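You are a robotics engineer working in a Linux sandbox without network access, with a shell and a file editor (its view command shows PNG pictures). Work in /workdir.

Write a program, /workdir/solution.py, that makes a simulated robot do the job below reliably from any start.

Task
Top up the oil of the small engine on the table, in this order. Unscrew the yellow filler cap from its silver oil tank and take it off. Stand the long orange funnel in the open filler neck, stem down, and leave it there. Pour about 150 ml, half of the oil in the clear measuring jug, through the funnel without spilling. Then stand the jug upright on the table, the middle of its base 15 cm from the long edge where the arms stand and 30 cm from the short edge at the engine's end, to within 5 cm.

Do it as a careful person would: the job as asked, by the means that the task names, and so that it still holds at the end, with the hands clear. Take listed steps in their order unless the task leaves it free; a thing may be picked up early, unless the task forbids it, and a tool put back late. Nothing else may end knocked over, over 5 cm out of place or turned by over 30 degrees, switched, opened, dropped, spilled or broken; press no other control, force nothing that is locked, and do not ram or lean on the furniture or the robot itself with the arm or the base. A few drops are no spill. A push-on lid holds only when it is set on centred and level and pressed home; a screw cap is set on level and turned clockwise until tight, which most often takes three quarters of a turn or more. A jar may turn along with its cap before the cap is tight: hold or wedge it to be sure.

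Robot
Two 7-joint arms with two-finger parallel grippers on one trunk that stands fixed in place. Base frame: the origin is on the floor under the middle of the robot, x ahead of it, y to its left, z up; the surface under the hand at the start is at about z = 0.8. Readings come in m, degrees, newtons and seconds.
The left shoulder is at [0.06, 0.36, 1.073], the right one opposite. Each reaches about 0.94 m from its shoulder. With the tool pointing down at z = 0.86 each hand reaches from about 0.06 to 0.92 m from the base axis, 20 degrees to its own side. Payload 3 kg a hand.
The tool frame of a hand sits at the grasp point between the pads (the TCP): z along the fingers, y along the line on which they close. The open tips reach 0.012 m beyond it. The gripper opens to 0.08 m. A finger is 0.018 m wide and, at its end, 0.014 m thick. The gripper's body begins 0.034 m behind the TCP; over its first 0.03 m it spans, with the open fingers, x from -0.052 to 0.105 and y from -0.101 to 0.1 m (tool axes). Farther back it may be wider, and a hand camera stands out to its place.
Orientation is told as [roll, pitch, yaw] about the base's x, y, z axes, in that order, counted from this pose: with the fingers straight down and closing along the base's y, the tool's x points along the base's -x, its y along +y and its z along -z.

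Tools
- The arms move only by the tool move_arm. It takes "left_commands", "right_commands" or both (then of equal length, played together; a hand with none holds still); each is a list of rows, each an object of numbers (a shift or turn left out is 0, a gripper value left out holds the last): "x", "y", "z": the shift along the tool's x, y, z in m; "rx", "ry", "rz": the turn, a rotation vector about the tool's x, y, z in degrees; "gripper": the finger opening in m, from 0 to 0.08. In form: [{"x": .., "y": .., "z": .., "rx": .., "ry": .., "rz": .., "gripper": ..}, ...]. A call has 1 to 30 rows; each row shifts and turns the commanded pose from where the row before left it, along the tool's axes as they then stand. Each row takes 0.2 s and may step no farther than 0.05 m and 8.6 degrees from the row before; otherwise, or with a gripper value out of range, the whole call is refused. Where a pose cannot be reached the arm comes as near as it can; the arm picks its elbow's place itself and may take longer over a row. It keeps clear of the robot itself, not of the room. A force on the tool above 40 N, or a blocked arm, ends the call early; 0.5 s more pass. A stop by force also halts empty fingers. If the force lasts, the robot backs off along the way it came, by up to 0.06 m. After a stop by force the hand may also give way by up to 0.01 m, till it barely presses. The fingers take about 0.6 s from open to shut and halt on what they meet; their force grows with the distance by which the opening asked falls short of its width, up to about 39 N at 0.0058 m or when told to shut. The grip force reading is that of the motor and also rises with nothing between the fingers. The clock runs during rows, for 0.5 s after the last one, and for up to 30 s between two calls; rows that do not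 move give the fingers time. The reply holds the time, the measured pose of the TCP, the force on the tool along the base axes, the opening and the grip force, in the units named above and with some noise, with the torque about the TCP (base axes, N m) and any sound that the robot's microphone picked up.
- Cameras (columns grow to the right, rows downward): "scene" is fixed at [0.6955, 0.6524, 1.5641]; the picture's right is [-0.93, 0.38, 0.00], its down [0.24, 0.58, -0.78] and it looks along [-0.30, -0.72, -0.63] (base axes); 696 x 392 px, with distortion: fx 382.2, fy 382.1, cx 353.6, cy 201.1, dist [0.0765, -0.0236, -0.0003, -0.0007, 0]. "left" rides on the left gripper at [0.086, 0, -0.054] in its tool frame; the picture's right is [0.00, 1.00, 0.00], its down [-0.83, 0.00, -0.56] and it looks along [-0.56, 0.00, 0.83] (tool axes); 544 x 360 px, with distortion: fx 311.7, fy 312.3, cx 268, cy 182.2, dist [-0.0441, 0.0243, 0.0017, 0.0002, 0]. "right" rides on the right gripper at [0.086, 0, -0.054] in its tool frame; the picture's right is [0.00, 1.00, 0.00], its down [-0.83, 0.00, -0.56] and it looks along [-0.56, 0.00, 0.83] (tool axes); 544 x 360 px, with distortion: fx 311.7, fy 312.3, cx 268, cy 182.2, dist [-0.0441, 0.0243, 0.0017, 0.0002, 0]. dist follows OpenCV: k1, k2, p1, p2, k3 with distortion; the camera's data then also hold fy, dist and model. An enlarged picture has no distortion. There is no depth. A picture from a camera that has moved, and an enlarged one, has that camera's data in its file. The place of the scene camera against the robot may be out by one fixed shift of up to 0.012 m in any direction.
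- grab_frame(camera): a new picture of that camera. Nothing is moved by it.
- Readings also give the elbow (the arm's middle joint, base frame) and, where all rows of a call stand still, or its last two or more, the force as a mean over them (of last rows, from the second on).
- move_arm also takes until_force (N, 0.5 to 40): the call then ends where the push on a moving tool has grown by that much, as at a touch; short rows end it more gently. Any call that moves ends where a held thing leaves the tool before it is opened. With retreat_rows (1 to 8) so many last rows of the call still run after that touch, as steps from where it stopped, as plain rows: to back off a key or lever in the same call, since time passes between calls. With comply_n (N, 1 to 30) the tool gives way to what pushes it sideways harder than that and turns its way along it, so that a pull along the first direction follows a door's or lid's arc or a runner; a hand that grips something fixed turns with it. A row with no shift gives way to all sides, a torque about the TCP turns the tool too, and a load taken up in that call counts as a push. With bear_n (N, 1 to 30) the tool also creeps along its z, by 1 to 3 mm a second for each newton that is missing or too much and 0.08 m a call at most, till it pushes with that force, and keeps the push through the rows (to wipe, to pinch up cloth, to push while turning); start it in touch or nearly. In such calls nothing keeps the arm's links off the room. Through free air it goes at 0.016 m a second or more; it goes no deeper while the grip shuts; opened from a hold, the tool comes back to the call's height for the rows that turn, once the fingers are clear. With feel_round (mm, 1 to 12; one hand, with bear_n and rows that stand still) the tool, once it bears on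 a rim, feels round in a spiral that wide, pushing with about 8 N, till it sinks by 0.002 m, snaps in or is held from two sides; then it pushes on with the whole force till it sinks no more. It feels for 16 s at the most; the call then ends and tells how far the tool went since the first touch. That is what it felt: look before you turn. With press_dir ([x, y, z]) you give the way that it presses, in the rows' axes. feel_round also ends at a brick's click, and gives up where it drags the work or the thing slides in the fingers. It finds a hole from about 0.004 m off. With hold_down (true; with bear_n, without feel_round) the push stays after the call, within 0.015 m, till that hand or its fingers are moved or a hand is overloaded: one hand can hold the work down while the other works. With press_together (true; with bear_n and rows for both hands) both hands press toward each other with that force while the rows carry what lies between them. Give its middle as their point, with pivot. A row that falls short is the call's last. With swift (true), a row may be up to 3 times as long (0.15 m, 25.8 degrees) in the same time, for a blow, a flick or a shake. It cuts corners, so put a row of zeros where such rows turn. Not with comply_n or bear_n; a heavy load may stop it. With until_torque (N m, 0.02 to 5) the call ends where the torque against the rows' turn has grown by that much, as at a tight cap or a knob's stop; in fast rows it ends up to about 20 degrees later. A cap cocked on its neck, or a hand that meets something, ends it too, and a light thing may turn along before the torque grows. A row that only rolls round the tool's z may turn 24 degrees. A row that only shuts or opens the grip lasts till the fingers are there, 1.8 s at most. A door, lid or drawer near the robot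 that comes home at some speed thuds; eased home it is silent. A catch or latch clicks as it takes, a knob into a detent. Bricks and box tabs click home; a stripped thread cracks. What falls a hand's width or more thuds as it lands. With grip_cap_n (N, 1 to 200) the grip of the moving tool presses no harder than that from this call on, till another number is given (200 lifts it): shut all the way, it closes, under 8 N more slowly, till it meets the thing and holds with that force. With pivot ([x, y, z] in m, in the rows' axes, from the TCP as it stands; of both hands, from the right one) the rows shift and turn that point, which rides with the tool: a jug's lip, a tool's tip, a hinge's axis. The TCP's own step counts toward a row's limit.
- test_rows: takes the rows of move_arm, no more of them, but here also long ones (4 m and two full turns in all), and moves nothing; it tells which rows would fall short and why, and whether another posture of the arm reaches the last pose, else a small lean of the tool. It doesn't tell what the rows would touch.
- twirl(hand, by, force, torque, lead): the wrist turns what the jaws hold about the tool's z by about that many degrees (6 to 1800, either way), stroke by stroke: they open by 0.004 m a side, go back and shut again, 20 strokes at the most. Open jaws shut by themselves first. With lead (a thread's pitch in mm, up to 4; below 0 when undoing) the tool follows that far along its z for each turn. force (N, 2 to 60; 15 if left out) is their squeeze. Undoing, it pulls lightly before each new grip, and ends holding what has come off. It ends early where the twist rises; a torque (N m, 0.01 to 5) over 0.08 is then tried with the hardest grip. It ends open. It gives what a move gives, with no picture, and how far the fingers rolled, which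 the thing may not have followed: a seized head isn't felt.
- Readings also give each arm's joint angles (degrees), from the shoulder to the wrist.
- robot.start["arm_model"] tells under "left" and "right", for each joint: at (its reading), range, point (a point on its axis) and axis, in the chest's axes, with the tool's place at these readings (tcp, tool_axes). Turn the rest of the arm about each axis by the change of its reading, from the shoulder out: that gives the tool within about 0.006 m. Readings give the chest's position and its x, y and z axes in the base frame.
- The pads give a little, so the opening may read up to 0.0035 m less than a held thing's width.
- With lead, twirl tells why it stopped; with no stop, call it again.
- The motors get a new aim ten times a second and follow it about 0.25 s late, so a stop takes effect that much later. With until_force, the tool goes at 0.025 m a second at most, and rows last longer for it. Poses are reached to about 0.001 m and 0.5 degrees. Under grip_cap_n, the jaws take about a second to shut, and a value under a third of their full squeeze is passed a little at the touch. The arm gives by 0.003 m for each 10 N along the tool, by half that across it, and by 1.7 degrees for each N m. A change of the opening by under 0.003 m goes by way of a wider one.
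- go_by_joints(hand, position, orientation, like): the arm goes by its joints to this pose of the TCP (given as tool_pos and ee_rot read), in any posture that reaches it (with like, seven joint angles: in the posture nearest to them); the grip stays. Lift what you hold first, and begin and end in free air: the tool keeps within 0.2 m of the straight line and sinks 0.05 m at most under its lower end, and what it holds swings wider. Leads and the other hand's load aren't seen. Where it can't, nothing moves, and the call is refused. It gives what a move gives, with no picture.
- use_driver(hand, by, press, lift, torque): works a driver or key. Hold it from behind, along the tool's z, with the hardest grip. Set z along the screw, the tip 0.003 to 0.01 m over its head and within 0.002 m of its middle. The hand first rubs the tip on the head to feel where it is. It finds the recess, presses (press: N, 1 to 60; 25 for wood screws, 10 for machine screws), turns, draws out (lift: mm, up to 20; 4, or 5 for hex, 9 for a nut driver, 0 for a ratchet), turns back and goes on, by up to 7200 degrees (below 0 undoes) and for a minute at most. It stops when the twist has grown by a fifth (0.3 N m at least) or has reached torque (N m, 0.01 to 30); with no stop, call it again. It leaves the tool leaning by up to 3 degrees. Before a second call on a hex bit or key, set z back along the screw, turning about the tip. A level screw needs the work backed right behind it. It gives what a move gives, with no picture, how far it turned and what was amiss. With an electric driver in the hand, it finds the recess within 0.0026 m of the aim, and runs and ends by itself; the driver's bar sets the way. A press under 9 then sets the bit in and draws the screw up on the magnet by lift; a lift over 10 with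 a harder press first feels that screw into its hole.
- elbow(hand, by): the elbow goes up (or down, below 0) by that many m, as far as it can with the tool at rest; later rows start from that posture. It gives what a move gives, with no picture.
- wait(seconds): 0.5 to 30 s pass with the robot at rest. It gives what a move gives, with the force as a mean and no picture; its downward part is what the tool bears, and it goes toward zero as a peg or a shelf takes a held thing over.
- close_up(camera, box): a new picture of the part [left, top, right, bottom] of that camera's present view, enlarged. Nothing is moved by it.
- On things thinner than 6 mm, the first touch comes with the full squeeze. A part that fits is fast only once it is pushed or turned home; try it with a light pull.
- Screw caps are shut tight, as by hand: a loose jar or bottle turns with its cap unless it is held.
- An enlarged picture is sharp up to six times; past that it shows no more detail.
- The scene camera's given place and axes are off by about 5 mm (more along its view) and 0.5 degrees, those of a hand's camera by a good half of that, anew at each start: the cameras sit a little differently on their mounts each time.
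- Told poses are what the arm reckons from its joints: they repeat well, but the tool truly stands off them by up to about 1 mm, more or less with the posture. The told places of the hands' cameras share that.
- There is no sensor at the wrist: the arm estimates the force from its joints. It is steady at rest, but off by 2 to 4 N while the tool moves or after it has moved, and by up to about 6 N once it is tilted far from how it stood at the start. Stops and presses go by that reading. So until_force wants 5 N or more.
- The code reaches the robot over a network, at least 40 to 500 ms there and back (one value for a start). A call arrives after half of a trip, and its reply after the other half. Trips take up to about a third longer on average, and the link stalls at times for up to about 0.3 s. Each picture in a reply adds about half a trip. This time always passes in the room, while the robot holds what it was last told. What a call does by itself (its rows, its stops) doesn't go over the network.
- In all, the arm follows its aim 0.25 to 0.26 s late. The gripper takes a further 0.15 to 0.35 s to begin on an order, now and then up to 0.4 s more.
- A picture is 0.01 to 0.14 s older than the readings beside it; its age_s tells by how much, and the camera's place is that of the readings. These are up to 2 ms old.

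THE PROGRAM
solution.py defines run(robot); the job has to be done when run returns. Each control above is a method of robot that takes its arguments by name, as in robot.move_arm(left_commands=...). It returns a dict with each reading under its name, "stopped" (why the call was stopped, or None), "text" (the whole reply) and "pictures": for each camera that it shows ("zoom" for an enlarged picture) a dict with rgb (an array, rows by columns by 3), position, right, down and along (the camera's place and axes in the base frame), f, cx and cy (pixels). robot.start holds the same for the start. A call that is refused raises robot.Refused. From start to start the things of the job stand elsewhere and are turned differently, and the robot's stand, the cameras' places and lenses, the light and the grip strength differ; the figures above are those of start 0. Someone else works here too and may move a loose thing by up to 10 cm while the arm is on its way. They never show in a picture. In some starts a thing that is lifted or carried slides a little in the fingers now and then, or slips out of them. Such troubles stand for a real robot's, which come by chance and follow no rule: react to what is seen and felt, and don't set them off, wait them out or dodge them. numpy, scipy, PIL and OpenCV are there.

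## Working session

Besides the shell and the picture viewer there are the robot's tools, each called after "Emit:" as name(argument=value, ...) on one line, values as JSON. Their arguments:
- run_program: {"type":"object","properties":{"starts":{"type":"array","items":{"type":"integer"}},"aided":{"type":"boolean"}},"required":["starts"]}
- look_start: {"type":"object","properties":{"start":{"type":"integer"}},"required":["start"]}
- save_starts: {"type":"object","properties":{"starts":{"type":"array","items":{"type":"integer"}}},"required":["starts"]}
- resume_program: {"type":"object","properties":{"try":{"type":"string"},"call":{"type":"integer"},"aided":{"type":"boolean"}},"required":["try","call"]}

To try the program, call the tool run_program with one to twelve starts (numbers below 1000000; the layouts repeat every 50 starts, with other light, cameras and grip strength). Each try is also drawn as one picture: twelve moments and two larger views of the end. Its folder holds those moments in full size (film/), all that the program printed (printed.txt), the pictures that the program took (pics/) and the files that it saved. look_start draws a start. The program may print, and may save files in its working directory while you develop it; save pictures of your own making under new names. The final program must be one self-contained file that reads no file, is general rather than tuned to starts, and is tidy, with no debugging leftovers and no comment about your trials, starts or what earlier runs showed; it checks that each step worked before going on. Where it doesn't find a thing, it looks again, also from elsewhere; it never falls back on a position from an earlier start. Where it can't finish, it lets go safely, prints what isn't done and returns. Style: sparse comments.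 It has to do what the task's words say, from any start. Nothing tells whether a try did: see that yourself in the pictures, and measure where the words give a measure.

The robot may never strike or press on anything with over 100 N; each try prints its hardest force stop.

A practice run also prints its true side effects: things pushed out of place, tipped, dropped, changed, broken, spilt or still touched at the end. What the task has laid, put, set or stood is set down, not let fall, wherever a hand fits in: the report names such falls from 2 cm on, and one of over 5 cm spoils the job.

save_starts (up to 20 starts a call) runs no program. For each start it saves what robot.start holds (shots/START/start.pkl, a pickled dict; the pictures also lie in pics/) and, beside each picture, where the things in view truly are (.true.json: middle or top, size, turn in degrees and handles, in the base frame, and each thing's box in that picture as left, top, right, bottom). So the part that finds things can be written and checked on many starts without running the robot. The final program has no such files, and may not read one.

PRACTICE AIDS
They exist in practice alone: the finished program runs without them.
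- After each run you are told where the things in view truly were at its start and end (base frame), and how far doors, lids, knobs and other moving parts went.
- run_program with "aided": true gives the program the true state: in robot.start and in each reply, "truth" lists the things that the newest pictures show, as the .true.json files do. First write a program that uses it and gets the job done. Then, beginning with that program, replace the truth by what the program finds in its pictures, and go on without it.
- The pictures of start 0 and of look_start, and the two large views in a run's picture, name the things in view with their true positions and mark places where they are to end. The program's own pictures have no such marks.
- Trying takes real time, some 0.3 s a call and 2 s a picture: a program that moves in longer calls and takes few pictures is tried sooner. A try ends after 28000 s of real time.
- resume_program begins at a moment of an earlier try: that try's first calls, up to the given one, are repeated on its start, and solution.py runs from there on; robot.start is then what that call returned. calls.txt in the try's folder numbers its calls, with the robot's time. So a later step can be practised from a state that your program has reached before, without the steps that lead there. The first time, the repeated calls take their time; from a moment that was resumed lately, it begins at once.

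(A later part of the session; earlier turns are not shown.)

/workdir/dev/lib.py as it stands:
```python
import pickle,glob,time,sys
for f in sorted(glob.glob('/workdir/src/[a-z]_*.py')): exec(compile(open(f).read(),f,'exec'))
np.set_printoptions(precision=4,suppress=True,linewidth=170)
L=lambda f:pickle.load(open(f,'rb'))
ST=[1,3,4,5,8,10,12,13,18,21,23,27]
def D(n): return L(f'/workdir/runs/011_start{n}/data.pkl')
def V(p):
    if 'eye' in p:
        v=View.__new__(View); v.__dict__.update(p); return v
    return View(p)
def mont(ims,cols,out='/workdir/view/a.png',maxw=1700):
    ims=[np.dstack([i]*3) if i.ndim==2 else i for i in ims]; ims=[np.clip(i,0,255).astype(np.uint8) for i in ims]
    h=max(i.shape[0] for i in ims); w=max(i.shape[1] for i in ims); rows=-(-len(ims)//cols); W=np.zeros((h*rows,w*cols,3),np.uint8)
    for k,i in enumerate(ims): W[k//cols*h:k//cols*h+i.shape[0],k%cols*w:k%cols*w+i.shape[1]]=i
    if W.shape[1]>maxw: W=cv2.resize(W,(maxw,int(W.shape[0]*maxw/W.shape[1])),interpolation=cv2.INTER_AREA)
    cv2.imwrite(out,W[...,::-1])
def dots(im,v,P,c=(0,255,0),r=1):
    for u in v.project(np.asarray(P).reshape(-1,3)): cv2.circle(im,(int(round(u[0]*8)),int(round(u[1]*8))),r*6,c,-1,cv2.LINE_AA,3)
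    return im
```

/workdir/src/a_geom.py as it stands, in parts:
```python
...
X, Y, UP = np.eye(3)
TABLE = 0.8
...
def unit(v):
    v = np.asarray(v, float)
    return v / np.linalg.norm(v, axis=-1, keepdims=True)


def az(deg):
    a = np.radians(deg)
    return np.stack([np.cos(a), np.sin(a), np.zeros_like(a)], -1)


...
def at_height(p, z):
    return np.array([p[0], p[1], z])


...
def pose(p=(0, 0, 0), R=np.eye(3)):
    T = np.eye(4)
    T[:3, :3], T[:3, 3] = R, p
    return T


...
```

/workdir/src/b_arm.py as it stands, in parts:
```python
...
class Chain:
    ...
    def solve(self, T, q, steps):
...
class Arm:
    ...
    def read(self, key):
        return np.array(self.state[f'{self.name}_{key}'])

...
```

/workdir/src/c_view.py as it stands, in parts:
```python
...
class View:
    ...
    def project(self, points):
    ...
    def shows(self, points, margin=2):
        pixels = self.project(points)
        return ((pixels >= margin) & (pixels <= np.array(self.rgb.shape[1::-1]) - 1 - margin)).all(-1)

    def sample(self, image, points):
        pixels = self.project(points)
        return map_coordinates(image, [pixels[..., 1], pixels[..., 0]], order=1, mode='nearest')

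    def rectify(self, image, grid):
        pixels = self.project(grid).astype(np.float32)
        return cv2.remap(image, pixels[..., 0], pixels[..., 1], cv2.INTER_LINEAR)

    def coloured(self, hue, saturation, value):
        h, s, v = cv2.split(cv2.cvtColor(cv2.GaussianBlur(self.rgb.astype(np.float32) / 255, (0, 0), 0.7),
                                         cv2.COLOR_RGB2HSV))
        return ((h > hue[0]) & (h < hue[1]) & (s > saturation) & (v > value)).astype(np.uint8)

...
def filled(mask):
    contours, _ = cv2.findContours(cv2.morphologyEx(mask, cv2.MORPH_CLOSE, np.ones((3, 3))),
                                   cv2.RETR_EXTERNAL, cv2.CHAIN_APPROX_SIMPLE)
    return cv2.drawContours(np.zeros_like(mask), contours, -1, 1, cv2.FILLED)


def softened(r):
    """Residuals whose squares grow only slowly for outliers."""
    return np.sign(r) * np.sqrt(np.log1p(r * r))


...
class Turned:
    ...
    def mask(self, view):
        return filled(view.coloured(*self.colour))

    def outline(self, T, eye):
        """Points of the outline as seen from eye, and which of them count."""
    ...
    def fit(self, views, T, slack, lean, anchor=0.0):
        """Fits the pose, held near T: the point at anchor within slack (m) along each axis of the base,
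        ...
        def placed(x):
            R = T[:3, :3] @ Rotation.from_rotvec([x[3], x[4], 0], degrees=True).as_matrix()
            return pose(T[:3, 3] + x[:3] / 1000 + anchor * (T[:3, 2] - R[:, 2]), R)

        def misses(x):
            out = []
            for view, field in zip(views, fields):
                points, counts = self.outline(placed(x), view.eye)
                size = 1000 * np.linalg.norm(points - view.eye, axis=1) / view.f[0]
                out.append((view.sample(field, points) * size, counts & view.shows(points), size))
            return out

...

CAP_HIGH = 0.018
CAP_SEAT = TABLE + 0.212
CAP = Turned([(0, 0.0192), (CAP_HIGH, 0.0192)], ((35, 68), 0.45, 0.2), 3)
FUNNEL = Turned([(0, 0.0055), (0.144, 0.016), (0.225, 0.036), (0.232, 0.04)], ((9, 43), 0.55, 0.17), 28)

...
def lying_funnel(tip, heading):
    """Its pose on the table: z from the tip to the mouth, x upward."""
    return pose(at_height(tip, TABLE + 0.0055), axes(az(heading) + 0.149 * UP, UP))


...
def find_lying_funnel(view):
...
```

```bash
cd /workdir; python - <<'E'
s=open('src/c_view.py').read()
s=s.replace("return map_coordinates(image, [pixels[..., 1], pixels[..., 0]], order=1, mode='nearest')","return map_coordinates(image, [pixels[..., 1], pixels[..., 0]], float, order=1, mode='nearest')")
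s=s.replace('''def softened(r):
    """Residuals whose squares grow only slowly for outliers."""
    return np.sign(r) * np.sqrt(np.log1p(r * r))
''','''def settle(misses, limits, scales):
    """Robust Gauss-Newton from zero. misses(x) gives residuals and their weights; x is held to its limits."""
    x = np.zeros(len(limits))
    for scale in scales:
        miss, weight = misses(x)
        slopes = np.array([(misses(x + 0.05 * d)[0] - miss) / 0.05 for d in np.eye(len(x))]).T
        weight = weight / (scale ** 2 + miss ** 2)
        x = x - np.linalg.solve(slopes.T @ (slopes * weight[:, None]) + np.diag(1 / limits ** 2),
                                slopes.T @ (weight * miss) + x / limits ** 2)
    return x
''')
a=s.index("        def misses(x):\n            out = []"); b=s.index("CAP_HIGH = 0.018")
s=s[:a]+'''        def measure(x):
            P, out = placed(x), []
            for view, field in zip(views, fields):
                points, counts = self.outline(P, view.eye)
                pixel = 1000 * np.linalg.norm(points - view.eye, axis=1) / view.f[0]
                out.append((view.sample(field, points) * pixel, counts & view.shows(points), pixel))
            return out

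        def misses(x):
            miss, seen, _ = map(np.concatenate, zip(*measure(x)))
            return miss, 0.3 * seen

        x = settle(misses, np.r_[1000 * np.array(slack), lean], (8, 8, 5, 5, 3, 3, 2, 2, 1, 1, 1, 1))
        return placed(x), min((seen & (np.abs(miss) < 1.2 + pixel)).sum() / max(seen.sum(), 0.6 * len(seen))
                              for miss, seen, pixel in measure(x))


'''+s[b:]
open('src/c_view.py','w').write(s)
E
python /tmp/a.py | grep -v '   jug'
```

```text
1 corner [10.7  6. ] -0.3 cap [('B', []), ('D', []), ('cap', [array([4.6, 0.1])])] 0.37
   fun C [-6.6 -0. ] 28.2 | B [ 0.7 -1.8] 28.5 | D [-6.9  0.9] 28.2 | fun [-1.3 -0.1] 28.0 | funpre [-1.7 -0.3] 28.4 1.12
3 corner [7.6 2.2] -0.2 cap [('B', []), ('D', [array([ 1.7, -4.5])]), ('cap', [array([ 1.2, -1.9])])] 0.46
   fun A [4.8 0. ] 28.4 | C [ 6.4 -0.2] 28.5 | B [-3.1 -3.1] 29.1 | D [ 1.1 -1.4] 28.3 | fun [-1.9 -1.5] 28.3 0.95
4 corner [5.9 9.3] 0.2 cap [('B', [array([-3.2,  2.2])]), ('D', [array([ 12.2, -12.9])]), ('cap', [array([-2.8,  1. ])])] 0.3
   fun A [-2.7  4.3] 28.3 | C [12.2 -7.7] 28.2 | B [-7.2 -0. ] 29.0 | D [ 8.7 -8.3] 28.4 | jug [-5.7 -1.2] 28.2 | fun [-7.1 -2.3] 28.7 | funpre [-7.3 -1.5] 29.6 1.02
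5 corner [12.9  1.7] 0.3 cap [('B', []), ('D', []), ('cap', [])] 0.39
   fun C [-2.9 -8.7] 28.6 | B [-3.3 -3.4] 29.2 | D [-3.5 -8.9] 28.4 | fun [1.  0.4] 28.5 | funpre [-0.9 -1.2] 28.8 1.46
8 corner [10.   8.5] 0.3 cap [('B', []), ('D', [array([0.1, 3.3])]), ('cap', [array([-1.6,  1.9])])] 0.3
   fun A [-0.5  7.1] 30.0 | C [1.4 2.8] 28.5 | B [-7.5 -1.9] 30.0 | D [-1.4  1.4] 28.5 | fun [-5.4  0.7] 29.0 | funpre [-5.3 -0.8] 29.7 0.82
10 corner [11.   9.7] 0.0 cap [('B', []), ('D', []), ('cap', [array([ 0.7, -0.8])])] 0.48
   fun C [1.1 4.4] 29.1 | fun [-4.1 -1.3] 28.6 | funpre [-3.6 -1.9] 29.3 1.16
12 corner [13.7  4.3] -0.1 cap [('B', [array([ 3.5, -3. ])]), ('D', [array([ 3.6, -0.8])]), ('cap', [array([ 2.9, -0.3])])] 0.33
   fun C [-4.3  0.5] 28.6 | B [ 8.3 -3.9] 27.7 | D [-3.9  0.5] 28.7 | fun [3.4 1.7] 28.5 1.25
13 corner [11.8  1.9] 0.1 cap [('B', [array([ 3.1, -3.8])]), ('D', [array([ 4.5, -4.6])]), ('cap', [array([ 1. , -0.9])])] 0.35
   fun A [ 1.1 -8.6] 27.8 | C [ 1.5 -4.1] 28.3 | B [ -0.6 -10.9] 29.0 | D [-2.1 -5.4] 28.6 | jug [1.3 0.6] 28.0 | fun [-1.6 -1.9] 28.5 | funpre [309.3 432.9] -129.2 0.99
18 corner [12.5  4.7] 0.3 cap [('B', []), ('D', []), ('cap', [array([ 0.8, -1.1])])] 0.29
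   fun C [ 4.8 -2.5] 28.3 | B [-4.4  0.2] 29.5 | D [ 2.  -2.9] 28.4 | fun [-3.6 -1.5] 28.8 | funpre [-3.7 -3.2] 29.4 1.09
21 corner [9.8 3.4] 0.1 cap [('B', []), ('D', []), ('cap', [array([1. , 0.5])])] 0.3
   fun A [1.1 3.4] 29.8 | C [-1.2  1.6] 28.8 | D [-4.3  0.8] 28.8 | fun [-1.5  0.3] 28.9 | funpre [-3.9 -1.9] 29.4 1.23
23 corner [ 7.  -2.9] 0.0 cap [('B', [array([119.9,  73.6])]), ('D', []), ('cap', [])] 0.26
   fun C [-0.7  2.4] 28.3 | B [-7.4 -5.3] 29.1 | D [-2.6  1.7] 28.3 | fun [-2.3 -4.6] 28.5 | funpre [-4.7 -5.9] 29.1 0.99
27 corner [11.3  0.6] 0.0 cap [('B', []), ('D', []), ('cap', [])] 0.27
   fun C [-2.8 -6. ] 28.9 | B [-3.3 -4.9] 28.6 | D [-3.2 -5.9] 28.8 | jug [4.9 2.3] 28.3 | fun [-2.5 -2.6] 28.4 | funpre [-2.7 -3.2] 28.6 1.7
```

```bash
cd /workdir; cat > /tmp/b.py <<'E'
exec(open('/workdir/dev/lib.py').read())
ims=[]
def show(v,S,T,c,h,k=6):
    u=v.project(c).astype(int); im=v.rgb.copy(); m=S.mask(v); big=cv2.resize(im,None,fx=k,fy=k,interpolation=cv2.INTER_CUBIC); M=cv2.resize(m,None,fx=k,fy=k,interpolation=cv2.INTER_NEAREST)
    big[cv2.morphologyEx(M,cv2.MORPH_GRADIENT,np.ones((2,2)))>0]=(255,0,255)
    for p in (v.project(S.outline(T,v.eye)[0])+.5)*k: cv2.circle(big,(int(p[0]),int(p[1])),2,(0,255,0),-1)
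    return cv2.resize(big[max(0,(u[1]-h)*k):(u[1]+h)*k,max(0,(u[0]-h)*k):(u[0]+h)*k],(400,400),interpolation=cv2.INTER_AREA)
for n,k,h in ((1,'B',30),(5,'B',30),(5,'cap',60),(23,'B',30),(23,'cap',60),(27,'cap',60),(3,'B',30),(3,'W',30)):
    d=D(n); v=V(d[k]); cap=np.array(d['truth']['oil filler cap']['centre']); T,s=CAP.fit([v],pose(at_height(cap,CAP_SEAT)),(0.05,0.05,1e-4),(.05,.05)); print(n,k,s,T[:3,3]-cap); ims.append(show(v,CAP,T,cap,h))
for n,k,h in ((13,'funpre',150),(10,'funpre',150),(8,'fun',120),(10,'D',100)):
    d=D(n); v=V(d[k]); f=np.array(d['truth']['long funnel']['centre']); a=az(28)*0.989+UP*0.148; tip=f-0.122*a-0.006*az(118)
    T,s=FUNNEL.fit([v],lying_funnel(tip,28),(0.05,0.05,5e-4),(20,.3)); print(n,k,s,T[:3,3]-tip); ims.append(show(v,FUNNEL,T,f,h,3))
mont(ims,4)
E
python /tmp/b.py
```

```text
1 B 0.6538461538461539 [ 0.005  0.001 -0.009]
5 B 0.6923076923076923 [ 0.0059 -0.0004 -0.009 ]
5 cap 0.6538461538461539 [ 0.0039  0.0011 -0.009 ]
23 B 0.6538461538461539 [ 0.0029 -0.0029 -0.009 ]
23 cap 0.6538461538461539 [ 0.0003 -0.0023 -0.009 ]
27 cap 0.6538461538461539 [ 0.0036 -0.0002 -0.009 ]
3 B 0.6538461538461539 [ 0.0013 -0.005  -0.009 ]
3 W 0.8461538461538461 [ 0.002  -0.0077 -0.009 ]
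13 funpre 0.711864406779661 [-0.0038 -0.0066 -0.0007]
10 funpre 0.8813559322033898 [-0.0034 -0.0055 -0.0007]
8 fun 0.782051282051282 [-0.0035 -0.0007 -0.0006]
10 D 0.8461538461538461 [ 0.0037 -0.0003 -0.0005]
```

View /workdir/view/a.png

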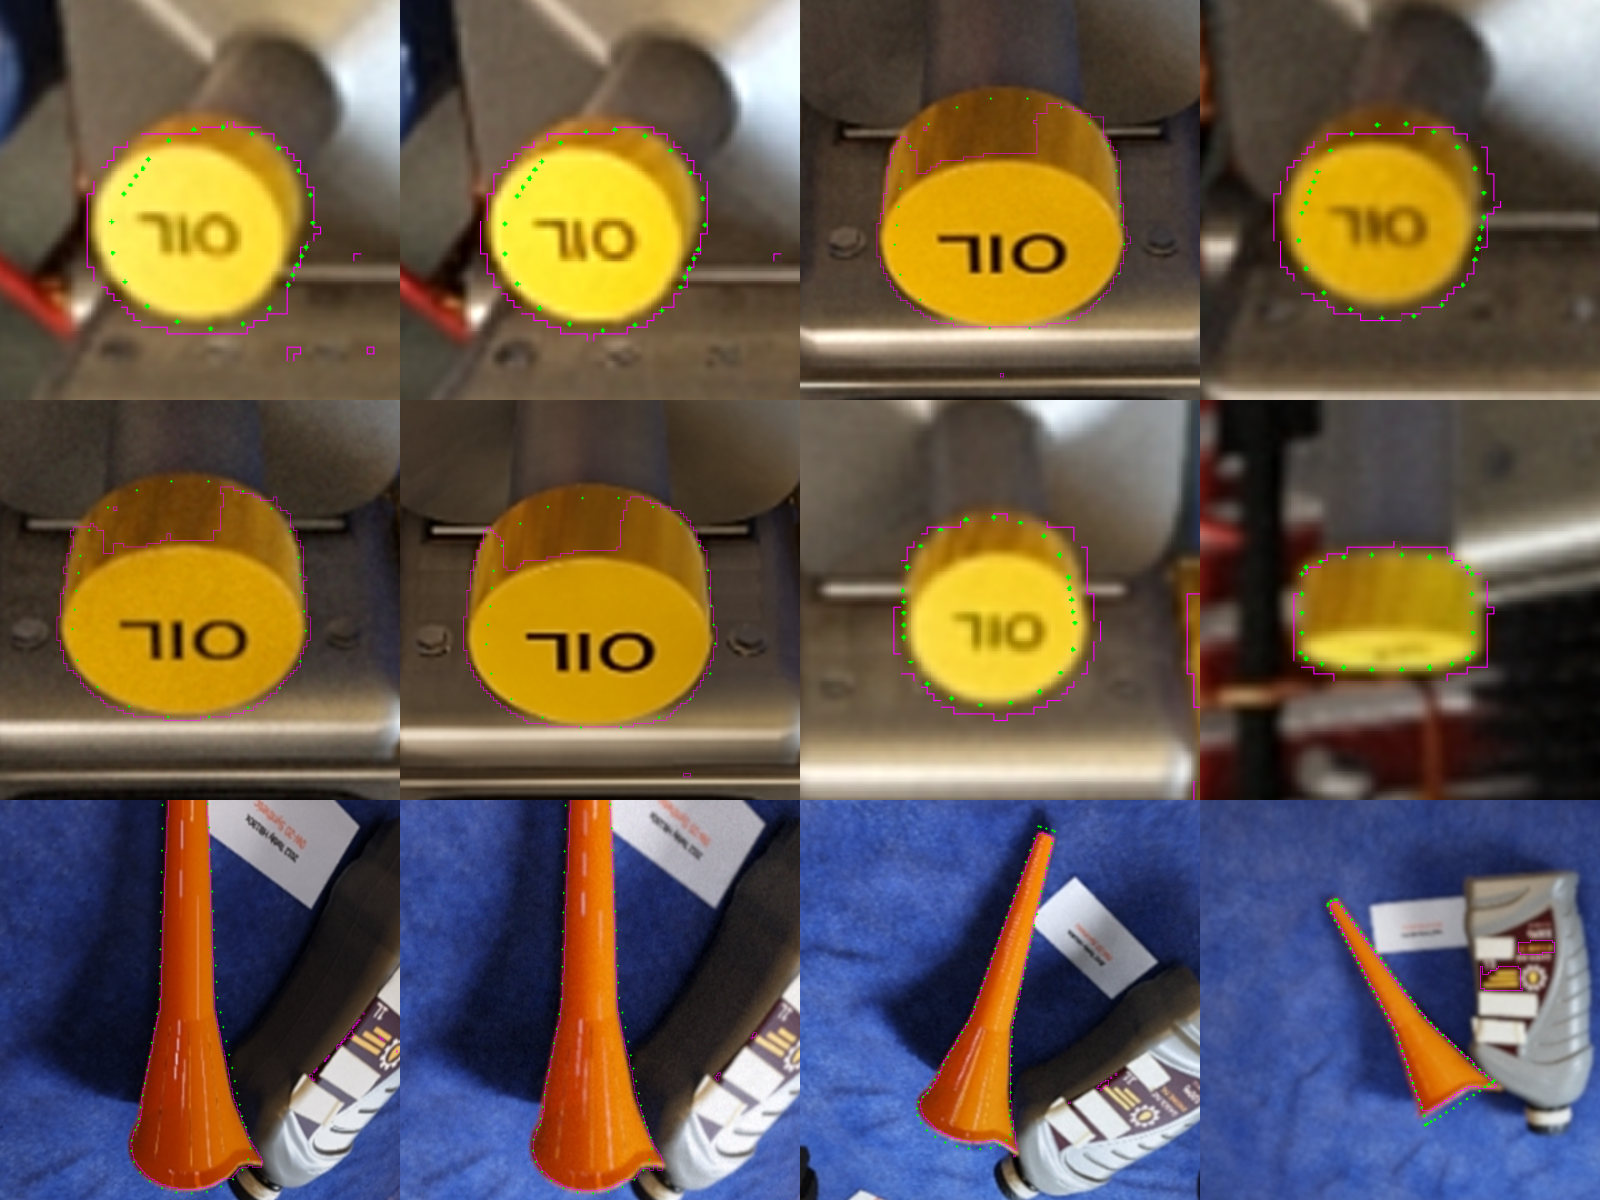

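```bash
cd /workdir; python - <<'E'
s=open('src/c_view.py').read()
s=s.replace('''        return filled(view.coloured(*self.colour))
''','''        """Its colour, with the edge put half way up the step in red less blue."""
        rough, small, large = filled(view.coloured(*self.colour)), np.ones((3, 3)), np.ones((7, 7))
        warmth = cv2.GaussianBlur(view.rgb[..., 0].astype(np.float32) - view.rgb[..., 2], (0, 0), 0.7)
        inside = 2 * warmth > cv2.dilate(warmth, large) + cv2.erode(warmth, large)
        return filled(cv2.erode(rough, small, iterations=3) | cv2.dilate(rough, small) & inside)
''').replace("((35, 68), 0.45, 0.2)","((25, 68), 0.55, 0.2)")
open('src/c_view.py','w').write(s)
E
cat > /tmp/c.py <<'E'
exec(open('/workdir/dev/lib.py').read())
W=[];ends=[]
ss=np.arange(-0.01,0.245,0.005)
for n in ST:
    d=D(n); v=V(d['fun']); T=find_lying_funnel(v); m=cv2.GaussianBlur(FUNNEL.mask(v).astype(np.float32),(0,0),.7)
    a=T[:3,2]; side=unit(np.cross(a,T[:3,3]-v.eye)); t=np.arange(-0.06,0.06,0.0001)
    sl=np.arange(-0.02,0.02,0.0001); tip=sl[np.argmax(v.sample(m,T[:3,3]+sl[:,None]*a)>.5)]
    I=v.sample(m,T[:3,3]+(ss+tip)[:,None,None]*a+t[None,:,None]*side)>.5
    W.append([I[:,600:].sum(1)*.1,I[:,:600].sum(1)*.1]); ends.append(tip)
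W=np.array(W); print(np.round(ends,4)); print(np.c_[ss*1000,np.median(W,0).T,np.median(W.mean(1),0)].round(1).tolist())
E
python /tmp/c.py; python /tmp/a.py | grep corner
```

```text
[0.0041 0.001  0.004  0.002  0.0008 0.0048 0.0004 0.0009 0.0025 0.0013 0.0017 0.0018]
[[-10.0, 0.0, 0.0, 0.0], [-5.0, 0.0, 0.0, 0.0], [0.0, 0.7, 1.4, 1.2], [5.0, 6.3, 5.5, 5.9], [10.0, 6.4, 5.8, 6.2], [15.0, 7.0, 6.4, 6.6], [20.0, 7.2, 6.6, 6.8], [25.0, 7.4, 7.0, 7.2], [30.0, 7.8, 7.4, 7.5], [35.0, 8.0, 7.8, 7.8], [40.0, 8.2, 8.0, 8.2], [45.0, 8.5, 8.4, 8.5], [50.0, 8.7, 8.8, 8.8], [55.0, 9.1, 9.2, 9.2], [60.0, 9.2, 9.4, 9.4], [65.0, 9.9, 9.9, 10.0], [70.0, 10.2, 10.3, 10.2], [75.0, 10.8, 10.6, 10.7], [80.0, 10.9, 11.0, 10.9], [85.0, 11.2, 11.4, 11.3], [90.0, 11.6, 11.8, 11.7], [95.0, 12.0, 12.1, 12.1], [100.0, 12.3, 12.5, 12.3], [105.0, 12.6, 12.8, 12.7], [110.0, 13.2, 13.2, 13.2], [115.0, 13.5, 13.6, 13.6], [120.0, 13.7, 14.1, 13.9], [125.0, 14.1, 14.4, 14.3], [130.0, 14.5, 14.7, 14.5], [135.0, 14.7, 15.4, 15.0], [140.0, 15.0, 15.6, 15.3], [145.0, 15.8, 16.5, 16.1], [150.0, 17.4, 17.7, 17.6], [155.0, 18.2, 19.0, 18.7], [160.0, 19.5, 20.5, 19.9], [165.0, 20.6, 21.6, 21.1], [170.0, 22.0, 22.9, 22.4], [175.0, 23.4, 24.2, 23.8], [180.0, 24.7, 25.5, 25.1], [185.0, 25.6, 27.0, 26.2], [190.0, 27.0, 27.8, 27.5], [195.0, 28.1, 29.6, 28.9], [200.0, 29.8, 30.5, 30.0], [205.0, 31.5, 31.3, 31.2], [210.0, 33.4, 32.4, 32.9], [215.0, 35.4, 33.8, 34.5], [220.0, 36.9, 36.6, 36.8], [225.0, 39.4, 38.4, 39.1], [230.0, 41.6, 38.8, 40.3], [235.0, 43.9, 37.2, 40.7], [240.0, 45.7, 33.8, 40.4]]
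1 corner [10.7  6. ] -0.3 cap [('B', [array([ 2.8, -2.2])]), ('D', []), ('cap', [array([3.8, 0.1])])] 0.25
3 corner [7.6 2.2] -0.2 cap [('B', [array([ 0.3, -3.7]), array([113.7,  69.7])]), ('D', [array([ 1.3, -6.7])]), ('cap', [array([ 0.4, -2.3])])] 0.23
4 corner [5.9 9.3] 0.2 cap [('B', [array([-4. ,  1.5])]), ('D', [array([ 10.7, -15.6])]), ('cap', [array([-3.2,  0.8])])] 0.23
5 corner [12.9  1.7] 0.3 cap [('B', [array([ 3.6, -2.8])]), ('D', []), ('cap', [array([ 1.9, -0.4])])] 0.23
8 corner [10.   8.5] 0.3 cap [('B', [array([-1.5,  2.4]), array([115.7,  76.8])]), ('D', [array([-0. ,  1.8])]), ('cap', [array([-2. ,  1.9])])] 0.23
10 corner [11.   9.7] 0.0 cap [('B', [array([0.2, 0.2])]), ('D', []), ('cap', [array([-0.2, -1. ])])] 0.23
12 corner [13.7  4.3] -0.1 cap [('B', [array([ 2. , -2.7])]), ('D', [array([ 1.7, -0.2])]), ('cap', [array([ 1.8, -0.7])])] 0.23
13 corner [11.8  1.9] 0.1 cap [('B', [array([ 0.8, -3.9])]), ('D', [array([ 3.2, -5.7])]), ('cap', [array([ 0.1, -1.2])])] 0.23
18 corner [12.5  4.7] 0.3 cap [('B', [array([ 2.5, -0.3])]), ('D', []), ('cap', [array([ 0. , -0.3])])] 0.23
21 corner [9.8 3.4] 0.1 cap [('B', [array([ 0.7, -0.3])]), ('D', []), ('cap', [array([-0.2,  0.2])])] 0.23
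23 corner [ 7.  -2.9] 0.0 cap [('B', [array([-1. , -4.9]), array([116.9,  72.6])]), ('D', []), ('cap', [array([-1.2, -3.2])])] 0.22
27 corner [11.3  0.6] 0.0 cap [('B', [array([ 2.3, -5.3])]), ('D', []), ('cap', [array([ 1.3, -2.1])])] 0.23
```

```bash
cd /workdir; python - <<'E'
s=open('src/c_view.py').read()
s=s.replace("[(0, 0.0055), (0.144, 0.016), (0.225, 0.036), (0.232, 0.04)]","[(0, 0.0055), (0.143, 0.0155), (0.215, 0.0335), (0.229, 0.039)]")
s=s.rstrip()+'''


def read_gauge(view, tube):
    """Height of the oil in the sight glass that stands near tube."""
    across = unit(np.cross(UP, tube - view.eye))
    us, zs = np.arange(-0.016, 0.016, 0.0002), TABLE + np.arange(0.072, 0.124, 0.0001)
    grid = at_height(tube, 0) + us[None, :, None] * across + zs[:, None, None] * UP
    red, green, blue = cv2.split(cv2.GaussianBlur(view.rectify(view.rgb.astype(np.float32), grid), (0, 0), 1.5))
    amber = (np.minimum(green, red) - blue) / (red + green + blue + 10)
    foot = np.convolve(amber[:70].mean(0), np.r_[-np.ones(8), np.zeros(9), 0.8 * np.ones(20), np.zeros(9), -np.ones(8)], 'valid')
    middle = foot.argmax() + 27
    column = amber[:, middle - 5:middle + 5].mean(1)
    full, empty = np.median(column[:70]), np.percentile(column, 10)
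    if not view.shows(grid[[0, -1], middle]).all() or full - empty < 0.08:
        return None
    low = np.convolve(column < (full + empty) / 2, np.ones(15), 'valid') == 15
    return zs[low.argmax()] if low.any() else None


'''
open('src/c_view.py','w').write(s)
E
cat > /tmp/b.py <<'E'
exec(open('/workdir/dev/lib.py').read())
ims=[]
for n in ST:
    d=D(n); v=V(d['G']); cap=np.array(d['truth']['oil filler cap']['centre']); w=V(d['W']); T,s=CAP.fit([w],pose(at_height(cap,CAP_SEAT)),(0.02,0.02,.02),(.05,.05)); 
    b=T[:3,3]-at_height(cap,CAP_SEAT); ray=unit(cap-w.eye); b-=ray*(b@ray)
    tube=cap+[-0.063,0.0355,-0.125]; z=read_gauge(v,tube); print(n,z,z-b[2],b,s)
    across=unit(np.cross(UP,tube-v.eye)); g=at_height(tube,0)+b+np.arange(-.016,.016,.00023)[None,:,None]*across+np.arange(.94,.85,-.00023)[:,None,None]*UP
    im=v.rectify(v.rgb,g); r=int((.94-z+b[2])/.00023); im[r,:40]=(0,255,0); im[:10,69]=(0,255,0); ims.append(im)
mont(ims,12)
for f in sorted(glob.glob('runs/010_start0/g1*.pkl')): print(round(read_gauge(V(L(f)),np.array([.637,-.1345,.9]))*1000,1),end=' ')
E
python /tmp/b.py; python /tmp/a.py | grep '  fun'
```

```text
1 0.8874000000000005 0.8901247148717958 [-0.0007  0.0001 -0.0027] 1.0
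3 0.8921000000000006 0.890872838142931 [-0.0026 -0.0035  0.0012] 1.0
4 0.8776000000000002 0.8692322094140396 [-0.0012 -0.0043  0.0084] 1.0
5 0.8910000000000006 0.891766812975191 [-0.0054 -0.0062 -0.0008] 1.0
8 0.8924000000000006 0.8923315630325379 [0.0004 0.0005 0.0001] 1.0
10 0.8930000000000007 0.8929697517899011 [0.0003 0.0003 0.    ] 1.0
12 0.8926000000000006 0.8910079691545876 [-0.0001 -0.0007  0.0016] 1.0
13 0.8943000000000006 0.8922997131981012 [-0.0012 -0.0021  0.002 ] 1.0
18 0.8931000000000007 0.8909209662101871 [ 0.0002 -0.0006  0.0022] 1.0
21 0.8873000000000004 0.889289552581363 [-0.0013 -0.0008 -0.002 ] 1.0
23 0.8902000000000005 0.89135469302397 [-0.0006 -0.0003 -0.0012] 1.0
27 0.8902000000000005 0.8912799384437348 [-0.0024 -0.0025 -0.0011] 1.0
891.2 891.2 896.2 899.1 900.1 901.1 902.1 902.1 902.1 902.1 905.1 907.3 908.4 909.1 909.1 909.2 910.2 918.1    fun C [-5.7 -1. ] 27.6 | B [ 3.1 -1.4] 27.6 | D [-6.3 -0.2] 27.4 | fun [1.2 0.4] 27.5 | funpre [1.2 0.6] 27.6 0.84
   fun A [ 3.4 -1.7] 28.0 | C [ 4.  -2.7] 27.7 | B [ 0.1 -1.6] 28.0 | D [-0.1 -3.3] 27.7 | fun [ 0.9 -0.7] 27.7 0.62
   fun A [-3.7  2.7] 28.0 | C [12.5 -9. ] 27.5 | B [-5.8  0.2] 28.1 | D [ 9.1 -9.2] 27.8 | jug [-6.1 -2.5] 27.7 | fun [-7.7 -3.2] 28.3 | funpre [-5.7 -1. ] 28.7 0.62
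   fun C [ -3.2 -10.3] 27.8 | B [-0.4 -2.7] 28.1 | D [ -3.3 -10.3] 27.6 | fun [2.8 0.5] 28.1 | funpre [ 1.8 -0.6] 28.0 0.76
   fun A [-1.5  4.7] 28.8 | C [0.4 1.2] 27.7 | B [-4.5 -1. ] 28.6 | D [-2.2  0.1] 27.8 | fun [-4.5  0.6] 28.5 | funpre [-4.5 -0.5] 28.8 0.58
   fun A [ 0.3 -1.2] 28.3 | C [-1.7  1.6] 28.3 | B [ 0.  -0.8] 28.0 | D [-0.1 -0.6] 28.3 | fun [-2.8 -1.5] 28.0 | funpre [-2.1 -1.7] 28.5 0.7
   fun C [-0.3  1.6] 27.9 | B [ 7.6 -5.1] 27.5 | D [-1.6  0.6] 28.0 | fun [2.8 0.6] 28.0 0.6
   fun A [ -1.  -10.7] 27.9 | C [ 1.9 -5. ] 27.7 | B [ -0.  -11.2] 28.0 | D [-0.1 -5.5] 27.9 | jug [ 1.5 -0.5] 27.5 | fun [-0.2 -2. ] 28.0 | funpre [-2.8 -3.3] 28.3 0.63
   fun C [ 5.5 -3.6] 27.7 | B [-2.4  0.3] 28.5 | D [ 2.  -4.1] 27.8 | fun [-1.  -0.9] 28.3 | funpre [-0.9 -2.4] 28.5 0.69
   fun A [-0.2  0.5] 28.5 | C [-1.7 -0.3] 28.0 | B [-2.7 -2.6] 28.2 | D [-5.7 -1.3] 28.0 | fun [-0.4 -0. ] 28.3 | funpre [-0.9 -1. ] 28.5 0.74
   fun C [0.1 1.6] 27.6 | B [-5.5 -5. ] 28.0 | D [-2.3  0.7] 27.6 | fun [ 0.6 -4.1] 28.1 | funpre [-2.  -5.1] 28.2 0.7
   fun C [-1.2 -6.7] 28.0 | B [-1.6 -4.6] 28.0 | D [-2.9 -6.9] 28.0 | jug [5.  1.5] 27.8 | fun [ 1.4 -1.3] 27.9 | funpre [ 0.5 -2.1] 27.8 0.88Traceback (most recent call last):
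  File "/tmp/b.py", line 10, in <module>
    for f in sorted(glob.glob('runs/010_start0/g1*.pkl')): print(round(read_gauge(V(L(f)),np.array([.637,-.1345,.9]))*1000,1),end=' ')
                                                                       ~~~~~~~~~~~~~~~~~~~~~~~~~~~~~~~~~~~~~~~~~~~~~~^~~~~
TypeError: unsupported operand type(s) for *: 'NoneType' and 'int'
```

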